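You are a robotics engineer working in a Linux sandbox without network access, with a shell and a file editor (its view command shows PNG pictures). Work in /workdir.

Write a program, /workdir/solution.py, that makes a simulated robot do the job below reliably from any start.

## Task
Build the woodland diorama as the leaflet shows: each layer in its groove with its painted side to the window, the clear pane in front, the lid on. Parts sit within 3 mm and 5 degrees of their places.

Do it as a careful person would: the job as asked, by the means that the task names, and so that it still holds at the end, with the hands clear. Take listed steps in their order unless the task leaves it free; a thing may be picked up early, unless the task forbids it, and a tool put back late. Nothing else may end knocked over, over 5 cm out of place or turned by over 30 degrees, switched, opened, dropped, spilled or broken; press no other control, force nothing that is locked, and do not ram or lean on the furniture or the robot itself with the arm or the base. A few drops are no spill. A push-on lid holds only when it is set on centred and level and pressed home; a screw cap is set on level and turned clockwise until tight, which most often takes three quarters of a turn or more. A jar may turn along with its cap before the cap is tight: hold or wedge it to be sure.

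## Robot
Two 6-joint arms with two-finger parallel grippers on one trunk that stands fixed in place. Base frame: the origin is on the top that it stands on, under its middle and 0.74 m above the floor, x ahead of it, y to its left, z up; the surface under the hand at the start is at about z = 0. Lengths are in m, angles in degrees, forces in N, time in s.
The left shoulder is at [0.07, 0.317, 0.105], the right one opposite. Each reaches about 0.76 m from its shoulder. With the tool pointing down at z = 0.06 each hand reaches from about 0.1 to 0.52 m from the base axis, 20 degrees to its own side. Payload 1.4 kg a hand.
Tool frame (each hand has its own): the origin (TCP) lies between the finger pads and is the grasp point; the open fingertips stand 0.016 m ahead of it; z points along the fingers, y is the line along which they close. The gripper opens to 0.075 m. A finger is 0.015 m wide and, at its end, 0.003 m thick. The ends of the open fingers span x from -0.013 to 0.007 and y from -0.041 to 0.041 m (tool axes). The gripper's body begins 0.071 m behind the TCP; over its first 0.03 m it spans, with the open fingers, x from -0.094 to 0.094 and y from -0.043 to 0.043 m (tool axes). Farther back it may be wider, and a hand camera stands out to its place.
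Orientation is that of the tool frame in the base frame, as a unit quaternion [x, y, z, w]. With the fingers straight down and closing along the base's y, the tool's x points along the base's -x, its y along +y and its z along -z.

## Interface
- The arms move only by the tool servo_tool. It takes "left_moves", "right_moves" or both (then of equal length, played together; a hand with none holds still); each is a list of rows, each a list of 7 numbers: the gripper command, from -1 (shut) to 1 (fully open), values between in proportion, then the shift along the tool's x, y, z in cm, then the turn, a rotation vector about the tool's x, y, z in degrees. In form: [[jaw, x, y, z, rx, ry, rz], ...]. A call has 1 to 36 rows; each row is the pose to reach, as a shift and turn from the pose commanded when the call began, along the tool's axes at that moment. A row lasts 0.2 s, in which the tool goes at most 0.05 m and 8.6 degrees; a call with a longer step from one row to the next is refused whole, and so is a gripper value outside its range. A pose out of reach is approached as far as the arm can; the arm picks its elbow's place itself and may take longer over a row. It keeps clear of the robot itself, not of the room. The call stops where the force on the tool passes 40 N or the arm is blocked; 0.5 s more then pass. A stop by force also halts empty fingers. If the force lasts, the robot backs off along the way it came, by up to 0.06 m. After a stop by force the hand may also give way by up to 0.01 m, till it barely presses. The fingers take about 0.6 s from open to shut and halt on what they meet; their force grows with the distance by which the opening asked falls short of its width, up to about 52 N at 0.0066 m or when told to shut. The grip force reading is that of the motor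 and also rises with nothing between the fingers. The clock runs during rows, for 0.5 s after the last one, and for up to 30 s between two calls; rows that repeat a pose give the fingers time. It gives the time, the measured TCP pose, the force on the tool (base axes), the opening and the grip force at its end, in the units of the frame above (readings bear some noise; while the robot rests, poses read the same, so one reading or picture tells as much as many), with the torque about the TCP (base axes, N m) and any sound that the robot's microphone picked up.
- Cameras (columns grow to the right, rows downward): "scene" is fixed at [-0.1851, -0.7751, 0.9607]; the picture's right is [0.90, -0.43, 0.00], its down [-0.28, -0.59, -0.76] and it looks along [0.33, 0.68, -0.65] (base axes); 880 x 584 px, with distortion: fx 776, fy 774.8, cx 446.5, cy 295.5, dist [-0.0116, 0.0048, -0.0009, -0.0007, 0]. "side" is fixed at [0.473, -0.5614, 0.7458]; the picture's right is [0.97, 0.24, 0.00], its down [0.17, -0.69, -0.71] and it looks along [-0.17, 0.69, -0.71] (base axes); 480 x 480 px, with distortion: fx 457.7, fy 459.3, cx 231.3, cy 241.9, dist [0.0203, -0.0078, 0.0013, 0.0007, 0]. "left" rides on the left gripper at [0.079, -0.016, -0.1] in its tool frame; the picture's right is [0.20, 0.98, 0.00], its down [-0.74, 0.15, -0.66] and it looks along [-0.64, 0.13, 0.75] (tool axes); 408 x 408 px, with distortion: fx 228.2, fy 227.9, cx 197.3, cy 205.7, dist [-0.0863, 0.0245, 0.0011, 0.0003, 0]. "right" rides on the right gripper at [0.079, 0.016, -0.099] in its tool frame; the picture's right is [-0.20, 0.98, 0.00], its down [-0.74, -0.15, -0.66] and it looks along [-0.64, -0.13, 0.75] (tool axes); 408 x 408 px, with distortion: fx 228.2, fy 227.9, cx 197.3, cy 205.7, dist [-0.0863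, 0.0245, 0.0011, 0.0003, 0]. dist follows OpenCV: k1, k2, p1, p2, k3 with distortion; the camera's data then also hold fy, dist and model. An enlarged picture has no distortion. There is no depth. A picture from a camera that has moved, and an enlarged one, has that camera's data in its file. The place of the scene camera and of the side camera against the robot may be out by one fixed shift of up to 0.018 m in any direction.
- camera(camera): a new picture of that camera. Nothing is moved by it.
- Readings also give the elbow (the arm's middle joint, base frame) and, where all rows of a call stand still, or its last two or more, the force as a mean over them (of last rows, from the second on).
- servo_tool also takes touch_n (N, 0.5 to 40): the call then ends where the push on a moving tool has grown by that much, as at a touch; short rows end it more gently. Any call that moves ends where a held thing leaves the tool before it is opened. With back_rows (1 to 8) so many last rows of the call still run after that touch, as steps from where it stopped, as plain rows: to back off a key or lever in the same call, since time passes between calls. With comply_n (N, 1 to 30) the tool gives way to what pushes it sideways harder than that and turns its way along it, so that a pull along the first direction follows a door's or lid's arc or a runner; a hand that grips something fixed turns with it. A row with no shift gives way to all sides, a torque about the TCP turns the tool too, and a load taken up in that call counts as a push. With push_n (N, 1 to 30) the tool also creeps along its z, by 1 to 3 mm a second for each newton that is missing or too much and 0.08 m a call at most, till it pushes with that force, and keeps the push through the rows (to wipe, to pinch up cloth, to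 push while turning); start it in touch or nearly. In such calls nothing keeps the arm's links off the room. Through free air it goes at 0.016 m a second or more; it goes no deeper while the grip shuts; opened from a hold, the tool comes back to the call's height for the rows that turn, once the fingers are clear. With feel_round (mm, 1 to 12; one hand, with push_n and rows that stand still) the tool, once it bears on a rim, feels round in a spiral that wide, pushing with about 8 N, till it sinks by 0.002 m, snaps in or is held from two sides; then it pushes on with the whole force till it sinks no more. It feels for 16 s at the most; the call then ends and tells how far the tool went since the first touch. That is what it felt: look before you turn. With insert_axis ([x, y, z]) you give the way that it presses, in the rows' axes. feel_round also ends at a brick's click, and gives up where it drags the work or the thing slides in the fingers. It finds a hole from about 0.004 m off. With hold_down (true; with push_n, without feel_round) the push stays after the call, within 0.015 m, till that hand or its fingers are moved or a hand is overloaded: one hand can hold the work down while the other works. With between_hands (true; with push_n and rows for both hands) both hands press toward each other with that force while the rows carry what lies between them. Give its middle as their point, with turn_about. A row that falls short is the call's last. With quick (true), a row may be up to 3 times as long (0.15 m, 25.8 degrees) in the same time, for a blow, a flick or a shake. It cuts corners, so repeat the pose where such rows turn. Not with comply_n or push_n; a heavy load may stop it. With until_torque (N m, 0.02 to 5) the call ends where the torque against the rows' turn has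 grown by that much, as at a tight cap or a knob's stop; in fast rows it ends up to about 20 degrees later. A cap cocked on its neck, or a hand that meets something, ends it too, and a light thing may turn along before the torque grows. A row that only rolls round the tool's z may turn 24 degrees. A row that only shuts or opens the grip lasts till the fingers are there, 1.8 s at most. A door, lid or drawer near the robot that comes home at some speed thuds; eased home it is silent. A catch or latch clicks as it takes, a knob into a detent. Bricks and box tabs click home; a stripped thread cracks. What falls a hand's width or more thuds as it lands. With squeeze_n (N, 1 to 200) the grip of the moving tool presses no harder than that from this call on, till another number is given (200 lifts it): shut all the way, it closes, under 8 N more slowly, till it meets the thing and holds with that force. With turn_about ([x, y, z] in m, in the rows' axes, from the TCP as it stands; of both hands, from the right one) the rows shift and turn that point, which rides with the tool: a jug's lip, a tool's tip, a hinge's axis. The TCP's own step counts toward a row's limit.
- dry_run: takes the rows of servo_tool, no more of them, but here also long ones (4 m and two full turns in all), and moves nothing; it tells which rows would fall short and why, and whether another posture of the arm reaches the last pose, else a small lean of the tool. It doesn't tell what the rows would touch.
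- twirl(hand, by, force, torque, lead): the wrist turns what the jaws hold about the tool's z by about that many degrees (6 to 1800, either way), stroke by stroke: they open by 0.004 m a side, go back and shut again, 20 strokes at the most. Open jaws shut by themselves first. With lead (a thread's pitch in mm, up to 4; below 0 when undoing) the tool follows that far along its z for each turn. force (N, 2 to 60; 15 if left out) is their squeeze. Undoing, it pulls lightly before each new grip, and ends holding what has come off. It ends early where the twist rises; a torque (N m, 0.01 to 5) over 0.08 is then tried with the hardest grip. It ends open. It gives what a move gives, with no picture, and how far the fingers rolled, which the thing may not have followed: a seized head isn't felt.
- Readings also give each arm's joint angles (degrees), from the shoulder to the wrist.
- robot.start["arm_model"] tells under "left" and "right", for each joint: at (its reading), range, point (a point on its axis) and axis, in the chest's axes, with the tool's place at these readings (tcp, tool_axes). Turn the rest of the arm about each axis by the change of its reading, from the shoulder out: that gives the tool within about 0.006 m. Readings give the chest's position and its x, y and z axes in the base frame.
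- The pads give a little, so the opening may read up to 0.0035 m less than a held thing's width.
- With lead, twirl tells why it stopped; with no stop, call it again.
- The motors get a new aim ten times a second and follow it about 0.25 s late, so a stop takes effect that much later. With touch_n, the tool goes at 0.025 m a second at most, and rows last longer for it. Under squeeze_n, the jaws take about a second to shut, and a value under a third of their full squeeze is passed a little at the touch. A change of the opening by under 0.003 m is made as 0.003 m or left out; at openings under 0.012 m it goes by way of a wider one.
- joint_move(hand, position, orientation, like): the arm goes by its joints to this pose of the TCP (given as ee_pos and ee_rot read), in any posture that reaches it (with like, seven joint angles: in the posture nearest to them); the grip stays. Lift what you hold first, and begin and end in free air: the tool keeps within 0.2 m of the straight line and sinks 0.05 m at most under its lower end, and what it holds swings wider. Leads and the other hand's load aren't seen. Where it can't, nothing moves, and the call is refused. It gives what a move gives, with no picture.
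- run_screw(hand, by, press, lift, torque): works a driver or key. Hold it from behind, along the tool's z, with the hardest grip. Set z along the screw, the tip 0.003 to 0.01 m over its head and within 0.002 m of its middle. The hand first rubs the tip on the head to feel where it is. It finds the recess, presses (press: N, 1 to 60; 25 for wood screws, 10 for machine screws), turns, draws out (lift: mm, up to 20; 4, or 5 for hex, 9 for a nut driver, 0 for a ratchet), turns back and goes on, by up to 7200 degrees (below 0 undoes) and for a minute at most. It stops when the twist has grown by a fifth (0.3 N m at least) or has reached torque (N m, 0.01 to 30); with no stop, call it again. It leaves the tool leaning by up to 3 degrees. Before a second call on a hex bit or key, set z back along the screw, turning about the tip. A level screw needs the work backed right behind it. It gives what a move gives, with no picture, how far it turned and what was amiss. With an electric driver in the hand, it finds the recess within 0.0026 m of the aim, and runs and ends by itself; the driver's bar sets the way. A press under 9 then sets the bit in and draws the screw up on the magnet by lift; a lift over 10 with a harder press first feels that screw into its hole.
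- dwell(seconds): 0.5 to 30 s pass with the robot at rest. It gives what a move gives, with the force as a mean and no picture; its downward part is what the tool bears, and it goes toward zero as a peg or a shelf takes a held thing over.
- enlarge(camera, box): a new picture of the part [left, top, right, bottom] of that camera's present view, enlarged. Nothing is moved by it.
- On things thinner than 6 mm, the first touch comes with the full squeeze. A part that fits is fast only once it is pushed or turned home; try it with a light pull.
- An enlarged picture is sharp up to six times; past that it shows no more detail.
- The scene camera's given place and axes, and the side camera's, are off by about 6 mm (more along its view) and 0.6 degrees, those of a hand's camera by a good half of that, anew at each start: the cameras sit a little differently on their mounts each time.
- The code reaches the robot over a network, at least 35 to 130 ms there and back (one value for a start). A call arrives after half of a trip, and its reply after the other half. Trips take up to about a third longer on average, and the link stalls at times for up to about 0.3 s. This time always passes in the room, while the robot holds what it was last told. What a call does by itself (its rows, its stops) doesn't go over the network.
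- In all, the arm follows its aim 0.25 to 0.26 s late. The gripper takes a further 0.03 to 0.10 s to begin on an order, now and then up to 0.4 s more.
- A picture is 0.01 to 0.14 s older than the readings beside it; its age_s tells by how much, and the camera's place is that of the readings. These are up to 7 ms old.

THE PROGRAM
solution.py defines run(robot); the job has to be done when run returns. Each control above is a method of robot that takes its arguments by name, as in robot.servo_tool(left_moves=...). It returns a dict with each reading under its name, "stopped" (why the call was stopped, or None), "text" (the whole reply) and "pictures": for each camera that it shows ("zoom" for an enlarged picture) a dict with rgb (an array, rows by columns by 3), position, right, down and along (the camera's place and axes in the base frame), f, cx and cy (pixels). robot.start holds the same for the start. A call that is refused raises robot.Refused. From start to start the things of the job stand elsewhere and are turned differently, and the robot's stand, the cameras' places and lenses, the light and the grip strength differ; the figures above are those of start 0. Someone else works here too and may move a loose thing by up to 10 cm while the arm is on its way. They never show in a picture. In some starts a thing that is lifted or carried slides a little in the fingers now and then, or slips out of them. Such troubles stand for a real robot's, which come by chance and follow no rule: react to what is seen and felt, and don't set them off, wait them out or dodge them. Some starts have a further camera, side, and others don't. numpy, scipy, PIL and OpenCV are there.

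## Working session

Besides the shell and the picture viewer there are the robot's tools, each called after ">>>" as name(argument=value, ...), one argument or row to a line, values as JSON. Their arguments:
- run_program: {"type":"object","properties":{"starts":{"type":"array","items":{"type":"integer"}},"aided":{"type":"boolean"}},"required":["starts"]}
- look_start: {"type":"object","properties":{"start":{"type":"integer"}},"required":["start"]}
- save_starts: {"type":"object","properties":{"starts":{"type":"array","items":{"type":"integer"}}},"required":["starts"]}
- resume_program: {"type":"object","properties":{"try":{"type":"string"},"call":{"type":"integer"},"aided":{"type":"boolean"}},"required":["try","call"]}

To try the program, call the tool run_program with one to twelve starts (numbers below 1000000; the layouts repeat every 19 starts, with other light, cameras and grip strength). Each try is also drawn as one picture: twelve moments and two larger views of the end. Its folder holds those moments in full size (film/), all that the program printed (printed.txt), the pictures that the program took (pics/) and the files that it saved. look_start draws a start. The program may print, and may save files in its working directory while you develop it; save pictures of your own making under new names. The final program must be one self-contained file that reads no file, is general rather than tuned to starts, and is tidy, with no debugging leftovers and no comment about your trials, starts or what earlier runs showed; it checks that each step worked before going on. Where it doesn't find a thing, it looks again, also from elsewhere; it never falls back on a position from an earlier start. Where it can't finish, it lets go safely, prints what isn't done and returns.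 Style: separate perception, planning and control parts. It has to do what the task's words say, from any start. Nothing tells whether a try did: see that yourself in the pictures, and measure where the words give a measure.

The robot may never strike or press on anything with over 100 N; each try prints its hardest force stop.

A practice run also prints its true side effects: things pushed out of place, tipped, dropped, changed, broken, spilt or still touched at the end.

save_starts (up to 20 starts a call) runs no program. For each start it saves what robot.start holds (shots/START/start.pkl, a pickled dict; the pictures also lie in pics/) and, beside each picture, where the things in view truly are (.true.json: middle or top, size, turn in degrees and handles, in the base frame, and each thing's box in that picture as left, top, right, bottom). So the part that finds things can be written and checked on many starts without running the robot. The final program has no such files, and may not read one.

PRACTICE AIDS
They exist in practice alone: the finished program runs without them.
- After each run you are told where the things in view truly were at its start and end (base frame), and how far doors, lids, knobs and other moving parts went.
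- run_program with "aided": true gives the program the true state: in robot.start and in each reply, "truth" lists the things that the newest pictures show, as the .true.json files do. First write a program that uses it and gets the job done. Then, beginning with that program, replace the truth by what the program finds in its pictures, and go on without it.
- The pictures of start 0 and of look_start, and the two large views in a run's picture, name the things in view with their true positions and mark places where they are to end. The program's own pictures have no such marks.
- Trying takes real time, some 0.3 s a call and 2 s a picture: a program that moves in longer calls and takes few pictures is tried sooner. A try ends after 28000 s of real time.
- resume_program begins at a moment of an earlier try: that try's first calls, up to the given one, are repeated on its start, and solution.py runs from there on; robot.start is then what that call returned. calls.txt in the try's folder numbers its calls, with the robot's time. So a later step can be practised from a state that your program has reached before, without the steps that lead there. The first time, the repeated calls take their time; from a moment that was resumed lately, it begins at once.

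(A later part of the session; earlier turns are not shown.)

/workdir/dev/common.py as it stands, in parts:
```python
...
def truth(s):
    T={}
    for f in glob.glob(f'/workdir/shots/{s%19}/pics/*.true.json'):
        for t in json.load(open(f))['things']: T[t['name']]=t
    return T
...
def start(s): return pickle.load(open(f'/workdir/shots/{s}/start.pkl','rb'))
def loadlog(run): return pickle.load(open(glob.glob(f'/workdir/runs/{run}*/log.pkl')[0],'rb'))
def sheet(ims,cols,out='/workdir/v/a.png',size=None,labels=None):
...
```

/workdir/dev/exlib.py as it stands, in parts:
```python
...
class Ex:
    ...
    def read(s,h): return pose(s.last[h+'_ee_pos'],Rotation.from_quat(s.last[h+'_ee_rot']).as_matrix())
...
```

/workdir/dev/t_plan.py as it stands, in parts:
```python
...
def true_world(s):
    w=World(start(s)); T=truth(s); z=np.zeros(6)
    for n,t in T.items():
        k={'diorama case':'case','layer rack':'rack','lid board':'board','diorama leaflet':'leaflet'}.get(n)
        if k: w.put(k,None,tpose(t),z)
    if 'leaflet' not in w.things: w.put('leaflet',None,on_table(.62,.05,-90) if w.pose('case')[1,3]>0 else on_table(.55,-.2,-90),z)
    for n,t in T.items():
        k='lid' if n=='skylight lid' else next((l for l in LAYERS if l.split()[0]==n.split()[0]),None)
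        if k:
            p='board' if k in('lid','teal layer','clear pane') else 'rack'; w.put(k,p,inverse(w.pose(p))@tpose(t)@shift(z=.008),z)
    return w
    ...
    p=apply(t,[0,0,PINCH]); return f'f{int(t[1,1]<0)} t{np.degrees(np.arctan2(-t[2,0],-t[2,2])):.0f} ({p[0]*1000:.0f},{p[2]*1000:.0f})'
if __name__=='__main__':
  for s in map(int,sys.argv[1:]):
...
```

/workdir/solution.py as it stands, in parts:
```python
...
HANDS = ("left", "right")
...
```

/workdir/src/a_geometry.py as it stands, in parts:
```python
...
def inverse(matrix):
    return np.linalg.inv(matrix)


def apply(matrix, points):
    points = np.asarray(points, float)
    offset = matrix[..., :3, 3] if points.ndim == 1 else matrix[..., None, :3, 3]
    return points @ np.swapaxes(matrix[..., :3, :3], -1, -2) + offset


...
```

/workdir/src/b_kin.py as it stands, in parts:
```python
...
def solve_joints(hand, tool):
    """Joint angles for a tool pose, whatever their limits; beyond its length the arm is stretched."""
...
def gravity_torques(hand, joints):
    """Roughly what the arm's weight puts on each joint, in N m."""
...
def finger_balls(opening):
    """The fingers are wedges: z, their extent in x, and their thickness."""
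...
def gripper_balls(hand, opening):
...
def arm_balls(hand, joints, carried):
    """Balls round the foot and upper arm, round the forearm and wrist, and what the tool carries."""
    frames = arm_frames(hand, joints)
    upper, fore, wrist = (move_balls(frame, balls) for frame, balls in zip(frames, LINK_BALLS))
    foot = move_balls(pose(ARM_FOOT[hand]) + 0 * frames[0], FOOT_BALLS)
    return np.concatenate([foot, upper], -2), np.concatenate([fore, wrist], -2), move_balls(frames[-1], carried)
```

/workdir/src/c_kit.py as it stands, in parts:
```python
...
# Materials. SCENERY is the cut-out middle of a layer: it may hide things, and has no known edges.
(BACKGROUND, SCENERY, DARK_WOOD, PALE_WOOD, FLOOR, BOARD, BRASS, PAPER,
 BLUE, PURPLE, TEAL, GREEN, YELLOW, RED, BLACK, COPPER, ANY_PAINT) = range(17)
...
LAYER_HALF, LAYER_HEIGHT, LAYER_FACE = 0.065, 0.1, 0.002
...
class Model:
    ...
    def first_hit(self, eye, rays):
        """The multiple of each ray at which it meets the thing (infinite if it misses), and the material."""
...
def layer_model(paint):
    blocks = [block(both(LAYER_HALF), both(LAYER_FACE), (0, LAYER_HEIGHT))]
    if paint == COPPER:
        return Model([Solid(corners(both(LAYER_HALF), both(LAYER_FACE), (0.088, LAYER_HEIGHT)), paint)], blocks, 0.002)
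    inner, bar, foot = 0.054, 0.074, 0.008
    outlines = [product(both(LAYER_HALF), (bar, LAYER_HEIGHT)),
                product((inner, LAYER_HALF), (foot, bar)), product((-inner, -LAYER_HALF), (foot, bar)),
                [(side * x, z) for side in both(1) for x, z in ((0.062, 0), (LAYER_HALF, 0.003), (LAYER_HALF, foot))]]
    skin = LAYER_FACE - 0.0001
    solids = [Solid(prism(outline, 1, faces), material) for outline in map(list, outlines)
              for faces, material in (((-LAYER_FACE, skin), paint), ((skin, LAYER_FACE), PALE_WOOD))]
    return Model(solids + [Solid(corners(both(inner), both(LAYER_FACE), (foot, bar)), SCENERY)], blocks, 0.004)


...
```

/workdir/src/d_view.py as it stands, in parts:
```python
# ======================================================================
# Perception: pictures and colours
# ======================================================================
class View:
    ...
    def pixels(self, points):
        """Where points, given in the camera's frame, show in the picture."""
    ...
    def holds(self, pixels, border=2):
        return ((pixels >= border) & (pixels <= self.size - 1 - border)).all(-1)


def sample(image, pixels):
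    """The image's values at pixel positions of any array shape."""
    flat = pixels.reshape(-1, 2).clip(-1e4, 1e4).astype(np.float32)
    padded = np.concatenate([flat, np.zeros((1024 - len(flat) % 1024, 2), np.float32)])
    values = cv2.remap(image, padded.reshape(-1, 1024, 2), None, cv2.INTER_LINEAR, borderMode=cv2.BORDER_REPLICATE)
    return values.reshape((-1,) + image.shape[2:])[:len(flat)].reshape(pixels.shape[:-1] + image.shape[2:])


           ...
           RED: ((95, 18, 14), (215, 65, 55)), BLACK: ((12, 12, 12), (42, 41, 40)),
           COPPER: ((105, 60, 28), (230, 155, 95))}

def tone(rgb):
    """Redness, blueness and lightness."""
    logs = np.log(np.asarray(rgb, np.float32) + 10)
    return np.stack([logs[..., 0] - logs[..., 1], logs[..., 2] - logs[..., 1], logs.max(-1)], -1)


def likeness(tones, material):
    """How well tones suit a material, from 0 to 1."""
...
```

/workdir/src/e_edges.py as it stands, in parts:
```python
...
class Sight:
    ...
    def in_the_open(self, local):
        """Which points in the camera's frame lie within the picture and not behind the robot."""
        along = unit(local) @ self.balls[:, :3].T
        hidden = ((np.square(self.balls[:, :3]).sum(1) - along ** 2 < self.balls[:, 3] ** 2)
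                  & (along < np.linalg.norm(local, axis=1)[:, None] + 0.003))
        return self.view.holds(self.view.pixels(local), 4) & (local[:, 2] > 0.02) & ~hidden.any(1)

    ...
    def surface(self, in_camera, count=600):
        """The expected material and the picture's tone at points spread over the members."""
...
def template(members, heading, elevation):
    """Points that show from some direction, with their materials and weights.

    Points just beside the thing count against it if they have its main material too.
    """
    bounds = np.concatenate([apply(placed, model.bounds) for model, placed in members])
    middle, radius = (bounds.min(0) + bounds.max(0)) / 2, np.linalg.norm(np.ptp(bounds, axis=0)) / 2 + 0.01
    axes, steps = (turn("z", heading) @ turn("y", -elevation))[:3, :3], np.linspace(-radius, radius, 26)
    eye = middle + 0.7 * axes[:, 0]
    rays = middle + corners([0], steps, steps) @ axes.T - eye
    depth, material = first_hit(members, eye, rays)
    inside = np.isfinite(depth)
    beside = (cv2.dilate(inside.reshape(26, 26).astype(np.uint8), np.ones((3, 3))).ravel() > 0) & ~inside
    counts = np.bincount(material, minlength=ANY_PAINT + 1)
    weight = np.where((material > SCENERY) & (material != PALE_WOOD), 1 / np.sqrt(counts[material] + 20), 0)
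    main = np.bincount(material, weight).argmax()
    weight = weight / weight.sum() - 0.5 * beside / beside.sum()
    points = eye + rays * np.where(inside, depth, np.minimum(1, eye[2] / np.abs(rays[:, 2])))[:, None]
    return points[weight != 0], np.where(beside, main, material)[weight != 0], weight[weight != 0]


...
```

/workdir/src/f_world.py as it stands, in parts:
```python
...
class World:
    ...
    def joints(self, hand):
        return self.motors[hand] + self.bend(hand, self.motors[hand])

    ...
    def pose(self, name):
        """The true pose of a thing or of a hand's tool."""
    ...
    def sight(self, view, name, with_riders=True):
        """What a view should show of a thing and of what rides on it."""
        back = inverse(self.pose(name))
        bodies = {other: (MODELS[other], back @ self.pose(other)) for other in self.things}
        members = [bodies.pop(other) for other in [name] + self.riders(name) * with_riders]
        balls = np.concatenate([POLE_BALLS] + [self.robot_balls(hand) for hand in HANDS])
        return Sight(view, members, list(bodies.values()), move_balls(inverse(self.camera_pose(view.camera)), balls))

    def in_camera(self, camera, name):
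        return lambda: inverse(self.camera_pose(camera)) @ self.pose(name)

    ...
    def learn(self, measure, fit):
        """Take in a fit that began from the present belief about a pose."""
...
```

```bash
cd /workdir && sed -i 's|weight = weight / weight.sum() - 0.5 \* beside / beside.sum()|weight = weight / max(weight.sum(), 3) - 0.5 * beside / max(beside.sum(), 1)|' src/e_edges.py && python3 - <<'EOF'
p='/workdir/src/c_kit.py'; s=open(p).read()
s=s.replace("FLOOR, BOARD, BRASS, PAPER,","PLYWOOD, FLOOR, BOARD, PAPER,").replace("((skin, LAYER_FACE), PALE_WOOD)","((skin, LAYER_FACE), PLYWOOD)")
open(p,'w').write(s)
p='/workdir/src/d_view.py'; s=open(p).read()
s=s.replace("           COPPER: (","           PLYWOOD: ((60, 45, 25), (190, 160, 115)), COPPER: (")
open(p,'w').write(s)
p='/workdir/src/e_edges.py'; s=open(p).read()
s=s.replace("(material > SCENERY) & (material != PALE_WOOD), 1 /","~np.isin(material, (BACKGROUND, SCENERY, PALE_WOOD, PLYWOOD)), 1 /")
open(p,'w').write(s)
EOF
cd dev; cat > t_col.py <<'EOF'
from t_plan import *
def report(D):
    names='BACKGROUND SCENERY DARK_WOOD PALE_WOOD PLYWOOD FLOOR BOARD PAPER BLUE PURPLE TEAL GREEN YELLOW RED BLACK COPPER'.split()
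    M=np.concatenate([d[0] for d in D]); T=np.concatenate([d[1] for d in D])
    for m in np.unique(M):
        t=T[M==m]; t=t[np.argsort(t[:,2])]; o=f'{names[m]:10s}{len(t):6d} like {likeness(t,m).mean():.2f}'
        for part in (t[:len(t)//5],t[2*len(t)//5:3*len(t)//5],t[-len(t)//5:]):
            a,b,l=np.median(part,0); lg=np.array([a,0,b]); o+=f' | {(np.exp(lg-lg.max()+l)-10).round().astype(int)} ({a:.2f},{b:.2f})+-{np.round(1.48*np.median(abs(part[:,:2]-[a,b]),0),2)}'
        print(o)
if __name__=='__main__':
  D=[]
  for s in range(38):
    if s%19==4: continue
    for c in ('scene','side'):
        w=true_world(s); v=w.cameras[c]
        for n in ('case','rack','board'):
            f=w.fit(v,n)
            if f.score>.55 and f.count>200: w.learn(w.in_camera(c,n),f); D.append(w.sight(v,n).surface(f.pose))
        if 'diorama leaflet' in truth(s): D.append(w.sight(v,'leaflet').surface(w.in_camera(c,'leaflet')()))
  pickle.dump(D,open('col.pkl','wb')); report(D)
  sheet([start(s)['pictures'][c]['rgb'] for s,c in ((9,'scene'),(28,'scene'),(9,'side'),(4,'scene'))],2,size=400)
EOF
python3 t_col.py
```

```text
DARK_WOOD  36847 like 0.86 | [60 44 31] (0.26,-0.28)+-[0.08 0.1 ] | [90 68 50] (0.25,-0.26)+-[0.07 0.09] | [132 101  78] (0.25,-0.24)+-[0.04 0.05]
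PALE_WOOD  23129 like 0.52 | [66 57 43] (0.13,-0.23)+-[0.08 0.12] | [105  90  68] (0.14,-0.25)+-[0.05 0.08] | [145 125  95] (0.14,-0.25)+-[0.05 0.07]
PLYWOOD    15564 like 0.54 | [74 64 48] (0.13,-0.25)+-[0.07 0.1 ] | [96 80 59] (0.16,-0.27)+-[0.09 0.11] | [130 111  82] (0.14,-0.27)+-[0.16 0.23]
FLOOR      10289 like 0.95 | [145 143 136] (0.02,-0.05)+-[0.03 0.03] | [187 185 177] (0.01,-0.04)+-[0.02 0.02] | [226 223 212] (0.01,-0.05)+-[0.02 0.02]
BOARD      41828 like 0.86 | [75 79 77] (-0.04,-0.02)+-[0.05 0.03] | [106 114 113] (-0.07,-0.01)+-[0.04 0.03] | [141 149 147] (-0.05,-0.01)+-[0.04 0.03]
PAPER      22285 like 0.83 | [98 90 79] (0.08,-0.12)+-[0.09 0.07] | [174 170 160] (0.02,-0.06)+-[0.02 0.02] | [210 204 190] (0.03,-0.07)+-[0.02 0.02]
BLUE       21288 like 0.61 | [27 38 65] (-0.25,0.45)+-[0.06 0.06] | [32 47 82] (-0.30,0.49)+-[0.05 0.04] | [ 68  80 119] (-0.15,0.36)+-[0.14 0.18]
PURPLE     19338 like 0.60 | [70 51 77] (0.27,0.35)+-[0.06 0.1 ] | [82 61 96] (0.26,0.40)+-[0.07 0.09] | [113  90 131] (0.21,0.35)+-[0.07 0.13]
TEAL       11280 like 0.23 | [32 75 68] (-0.70,-0.08)+-[0.24 0.04] | [37 95 85] (-0.79,-0.09)+-[0.19 0.03] | [ 97 153 144] (-0.42,-0.06)+-[0.14 0.03]
GREEN      15704 like 0.40 | [34 63 27] (-0.52,-0.70)+-[0.11 0.09] | [43 79 34] (-0.51,-0.69)+-[0.17 0.12] | [100 127  79] (-0.22,-0.43)+-[0.14 0.1 ]
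YELLOW     20804 like 0.36 | [86 71 25] (0.18,-0.82)+-[0.06 0.37] | [112  91  28] (0.19,-0.97)+-[0.04 0.3 ] | [165 142  72] (0.14,-0.62)+-[0.04 0.16]
RED        21900 like 0.41 | [78 32 26] (0.76,-0.14)+-[0.3  0.09] | [100  30  24] (1.01,-0.17)+-[0.15 0.06] | [147  77  62] (0.60,-0.18)+-[0.2  0.06]
BLACK      19775 like 0.57 | [19 18 16] (0.06,-0.04)+-[0.05 0.04] | [28 26 24] (0.06,-0.06)+-[0.05 0.07] | [71 65 55] (0.08,-0.14)+-[0.08 0.13]
COPPER     27575 like 0.60 | [104  78  52] (0.26,-0.34)+-[0.07 0.08] | [138  96  61] (0.34,-0.40)+-[0.1  0.12] | [188 146 104] (0.24,-0.31)+-[0.11 0.11]
```

View /workdir/v/a.png

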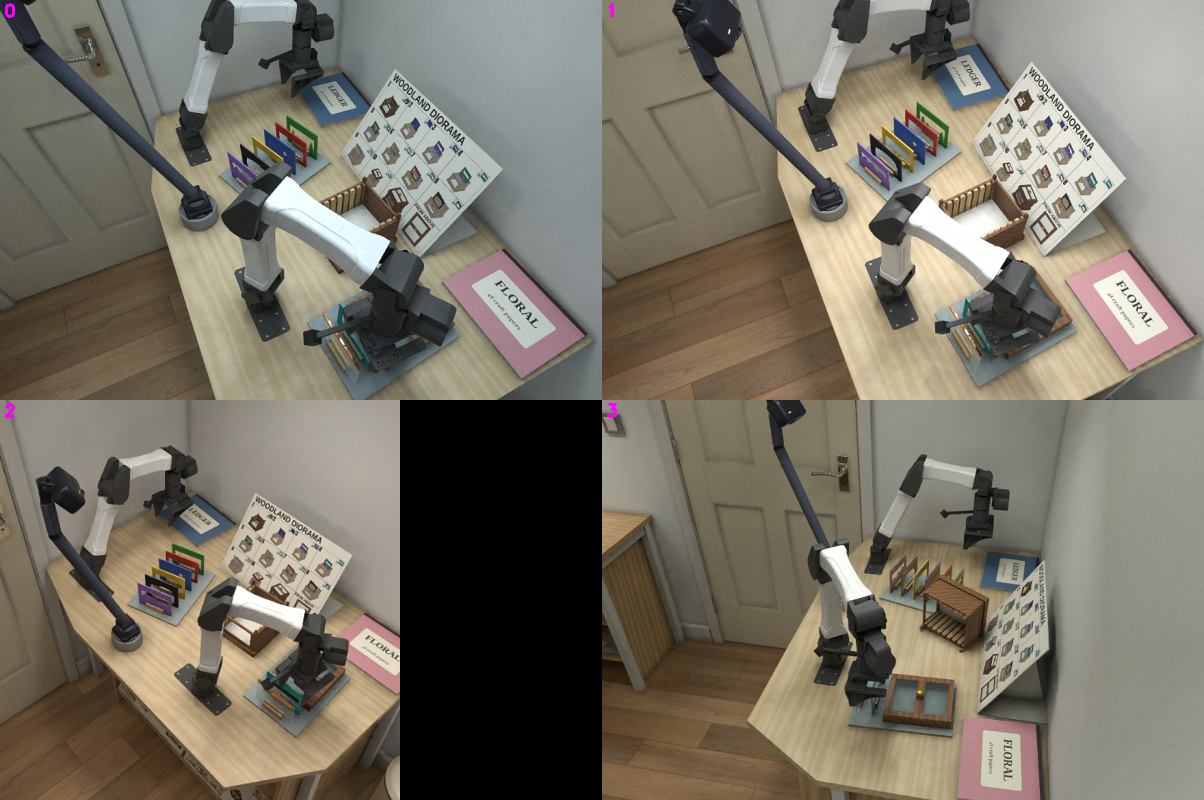

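```bash
cd /workdir/dev; cat > t_wb.py <<'EOF'
from t_plan import *
R={}
for s in range(38):
    if s%19==4: continue
    w=true_world(s)
    for c,v in w.cameras.items():
        back=inverse(v.pose)
        if c in HANDS: P=apply(w.pose(c),finger_balls(w.opening[c])[:,:3])
        else: P=np.concatenate([np.concatenate(arm_balls(h,w.joints(h),gripper_balls(h,.075))[:2])[:,:3] for h in HANDS]); P=(P[:,None]+RANDOM.normal(size=(20,3))*.005).reshape(-1,3)
        px=v.pixels(apply(back,P)); col=sample(cv2.blur(v.smooth,(5,5)),px[v.holds(px)]); col=col[(col.max(1)<245)]
        if c not in HANDS: col=col[col.max(1)>np.median(col.max(1))]
        g=np.median(col/col[:,1:2],0)
        X=RANDOM.uniform((.08,-.45,0),(.45,.6,0),(3000,3)); S=w.sight(v,'case'); eye=v.pose[:3,3]
        ok=S.in_the_open(apply(back,X))&~np.isfinite(first_hit([(MODELS[n],w.pose(n)) for n in w.things],eye,X-eye)[0])
        t=sample(v.smooth,v.pixels(apply(back,X[ok]))); t=t[(t.max(1)<250)&(t.max(1)>100)]
        R.setdefault(c in HANDS,[]).append(np.r_[np.log(g[[0,2]]),np.median(tone(t),0),np.median(tone(t/g),0)[:2]])
for k,r in R.items(): print(k,np.mean(r,0),np.std(r,0),np.abs(r-np.mean(r,0)).max(0),sep='\n')
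EOF
python3 t_wb.py
```

```text
False
[ 0.0072 -0.0196  0.1024 -0.198   5.2248  0.0956 -0.1798]
[0.0301 0.0262 0.0283 0.025  0.1287 0.0072 0.0121]
[0.1028 0.0651 0.1025 0.0749 0.3222 0.0243 0.0333]
True
[ 0.0677 -0.1027  0.0973 -0.1953  5.185   0.0335 -0.0999]
[0.0342 0.0429 0.0263 0.0238 0.1056 0.0225 0.03  ]
[0.1032 0.1241 0.0687 0.065  0.2734 0.0416 0.077 ]
```

```bash
cd /workdir/dev; cat > t_lag.py <<'EOF'
from common import *
np.set_printoptions(precision=2)
for run in ('004_start12','004_start5','005_start15','006_start7'):
  L=[l for l in loadlog(run)]
  for h in HANDS:
    X=[];prev=None
    for l in L:
        if l['kind']!='move' or l.get('hand')!=h or l['z']['stopped']: continue
        c=solve_joints(h,l['cmd'][h]); q=solve_joints(h,l['read'][h])
        if prev is not None: X.append((c-q,gravity_torques(h,q),c-prev))
        prev=c
    if len(X)<8: continue
    E,T,D=map(np.array,zip(*X)); print(run,h,len(X))
    for j in range(6):
        ok=abs(D[:,j])>1
        if ok.sum()<5: continue
        A=np.c_[np.ones(ok.sum()),T[ok,j],np.sign(D[ok,j])]; x=np.linalg.lstsq(A,E[ok,j],rcond=None)[0]; print('  ',j,x,'res %.2f mean %.2f'%((E[ok,j]-A@x).std(),E[ok,j].mean()))
print(L[5]['z']['text'][:900])
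EOF
python3 t_lag.py
```

```text
004_start12 right 89
   0 [0.01 0.   0.04] res 0.19 mean 0.02
   1 [-0.04 -0.    0.2 ] res 0.21 mean -0.07
   2 [ 0.96 -0.16  0.1 ] res 0.34 mean 0.02
   3 [-0.2   0.14  0.69] res 0.26 mean -0.07
   4 [ 0.02 -0.38  0.61] res 0.19 mean 0.10
   5 [-0.01  0.02  0.7 ] res 0.22 mean -0.00
004_start5 right 49
   0 [-0.1   0.    0.11] res 0.36 mean -0.11
   1 [ 0.09 -0.01  0.1 ] res 0.27 mean 0.04
   2 [ 3.11 -0.55  0.05] res 0.30 mean 0.05
   3 [-0.72  0.28  0.67] res 0.24 mean -0.48
   4 [ 0.21 -1.4   0.54] res 0.23 mean 0.33
   5 [-0.38 10.44  0.61] res 0.34 mean -0.37
005_start15 right 49
   0 [-0.03  0.    0.01] res 0.09 mean -0.03
   1 [ 0.18 -0.    0.26] res 0.26 mean 0.09
   2 [ 4.04 -0.68  0.14] res 0.25 mean -0.10
   3 [-2.04  1.56  0.72] res 0.14 mean -0.34
   4 [-0.08 -2.19  0.59] res 0.10 mean 0.10
   5 [  0.18 -45.55   0.51] res 0.73 mean 0.38
3.38 times; it has an f, cx and cy of its own
```

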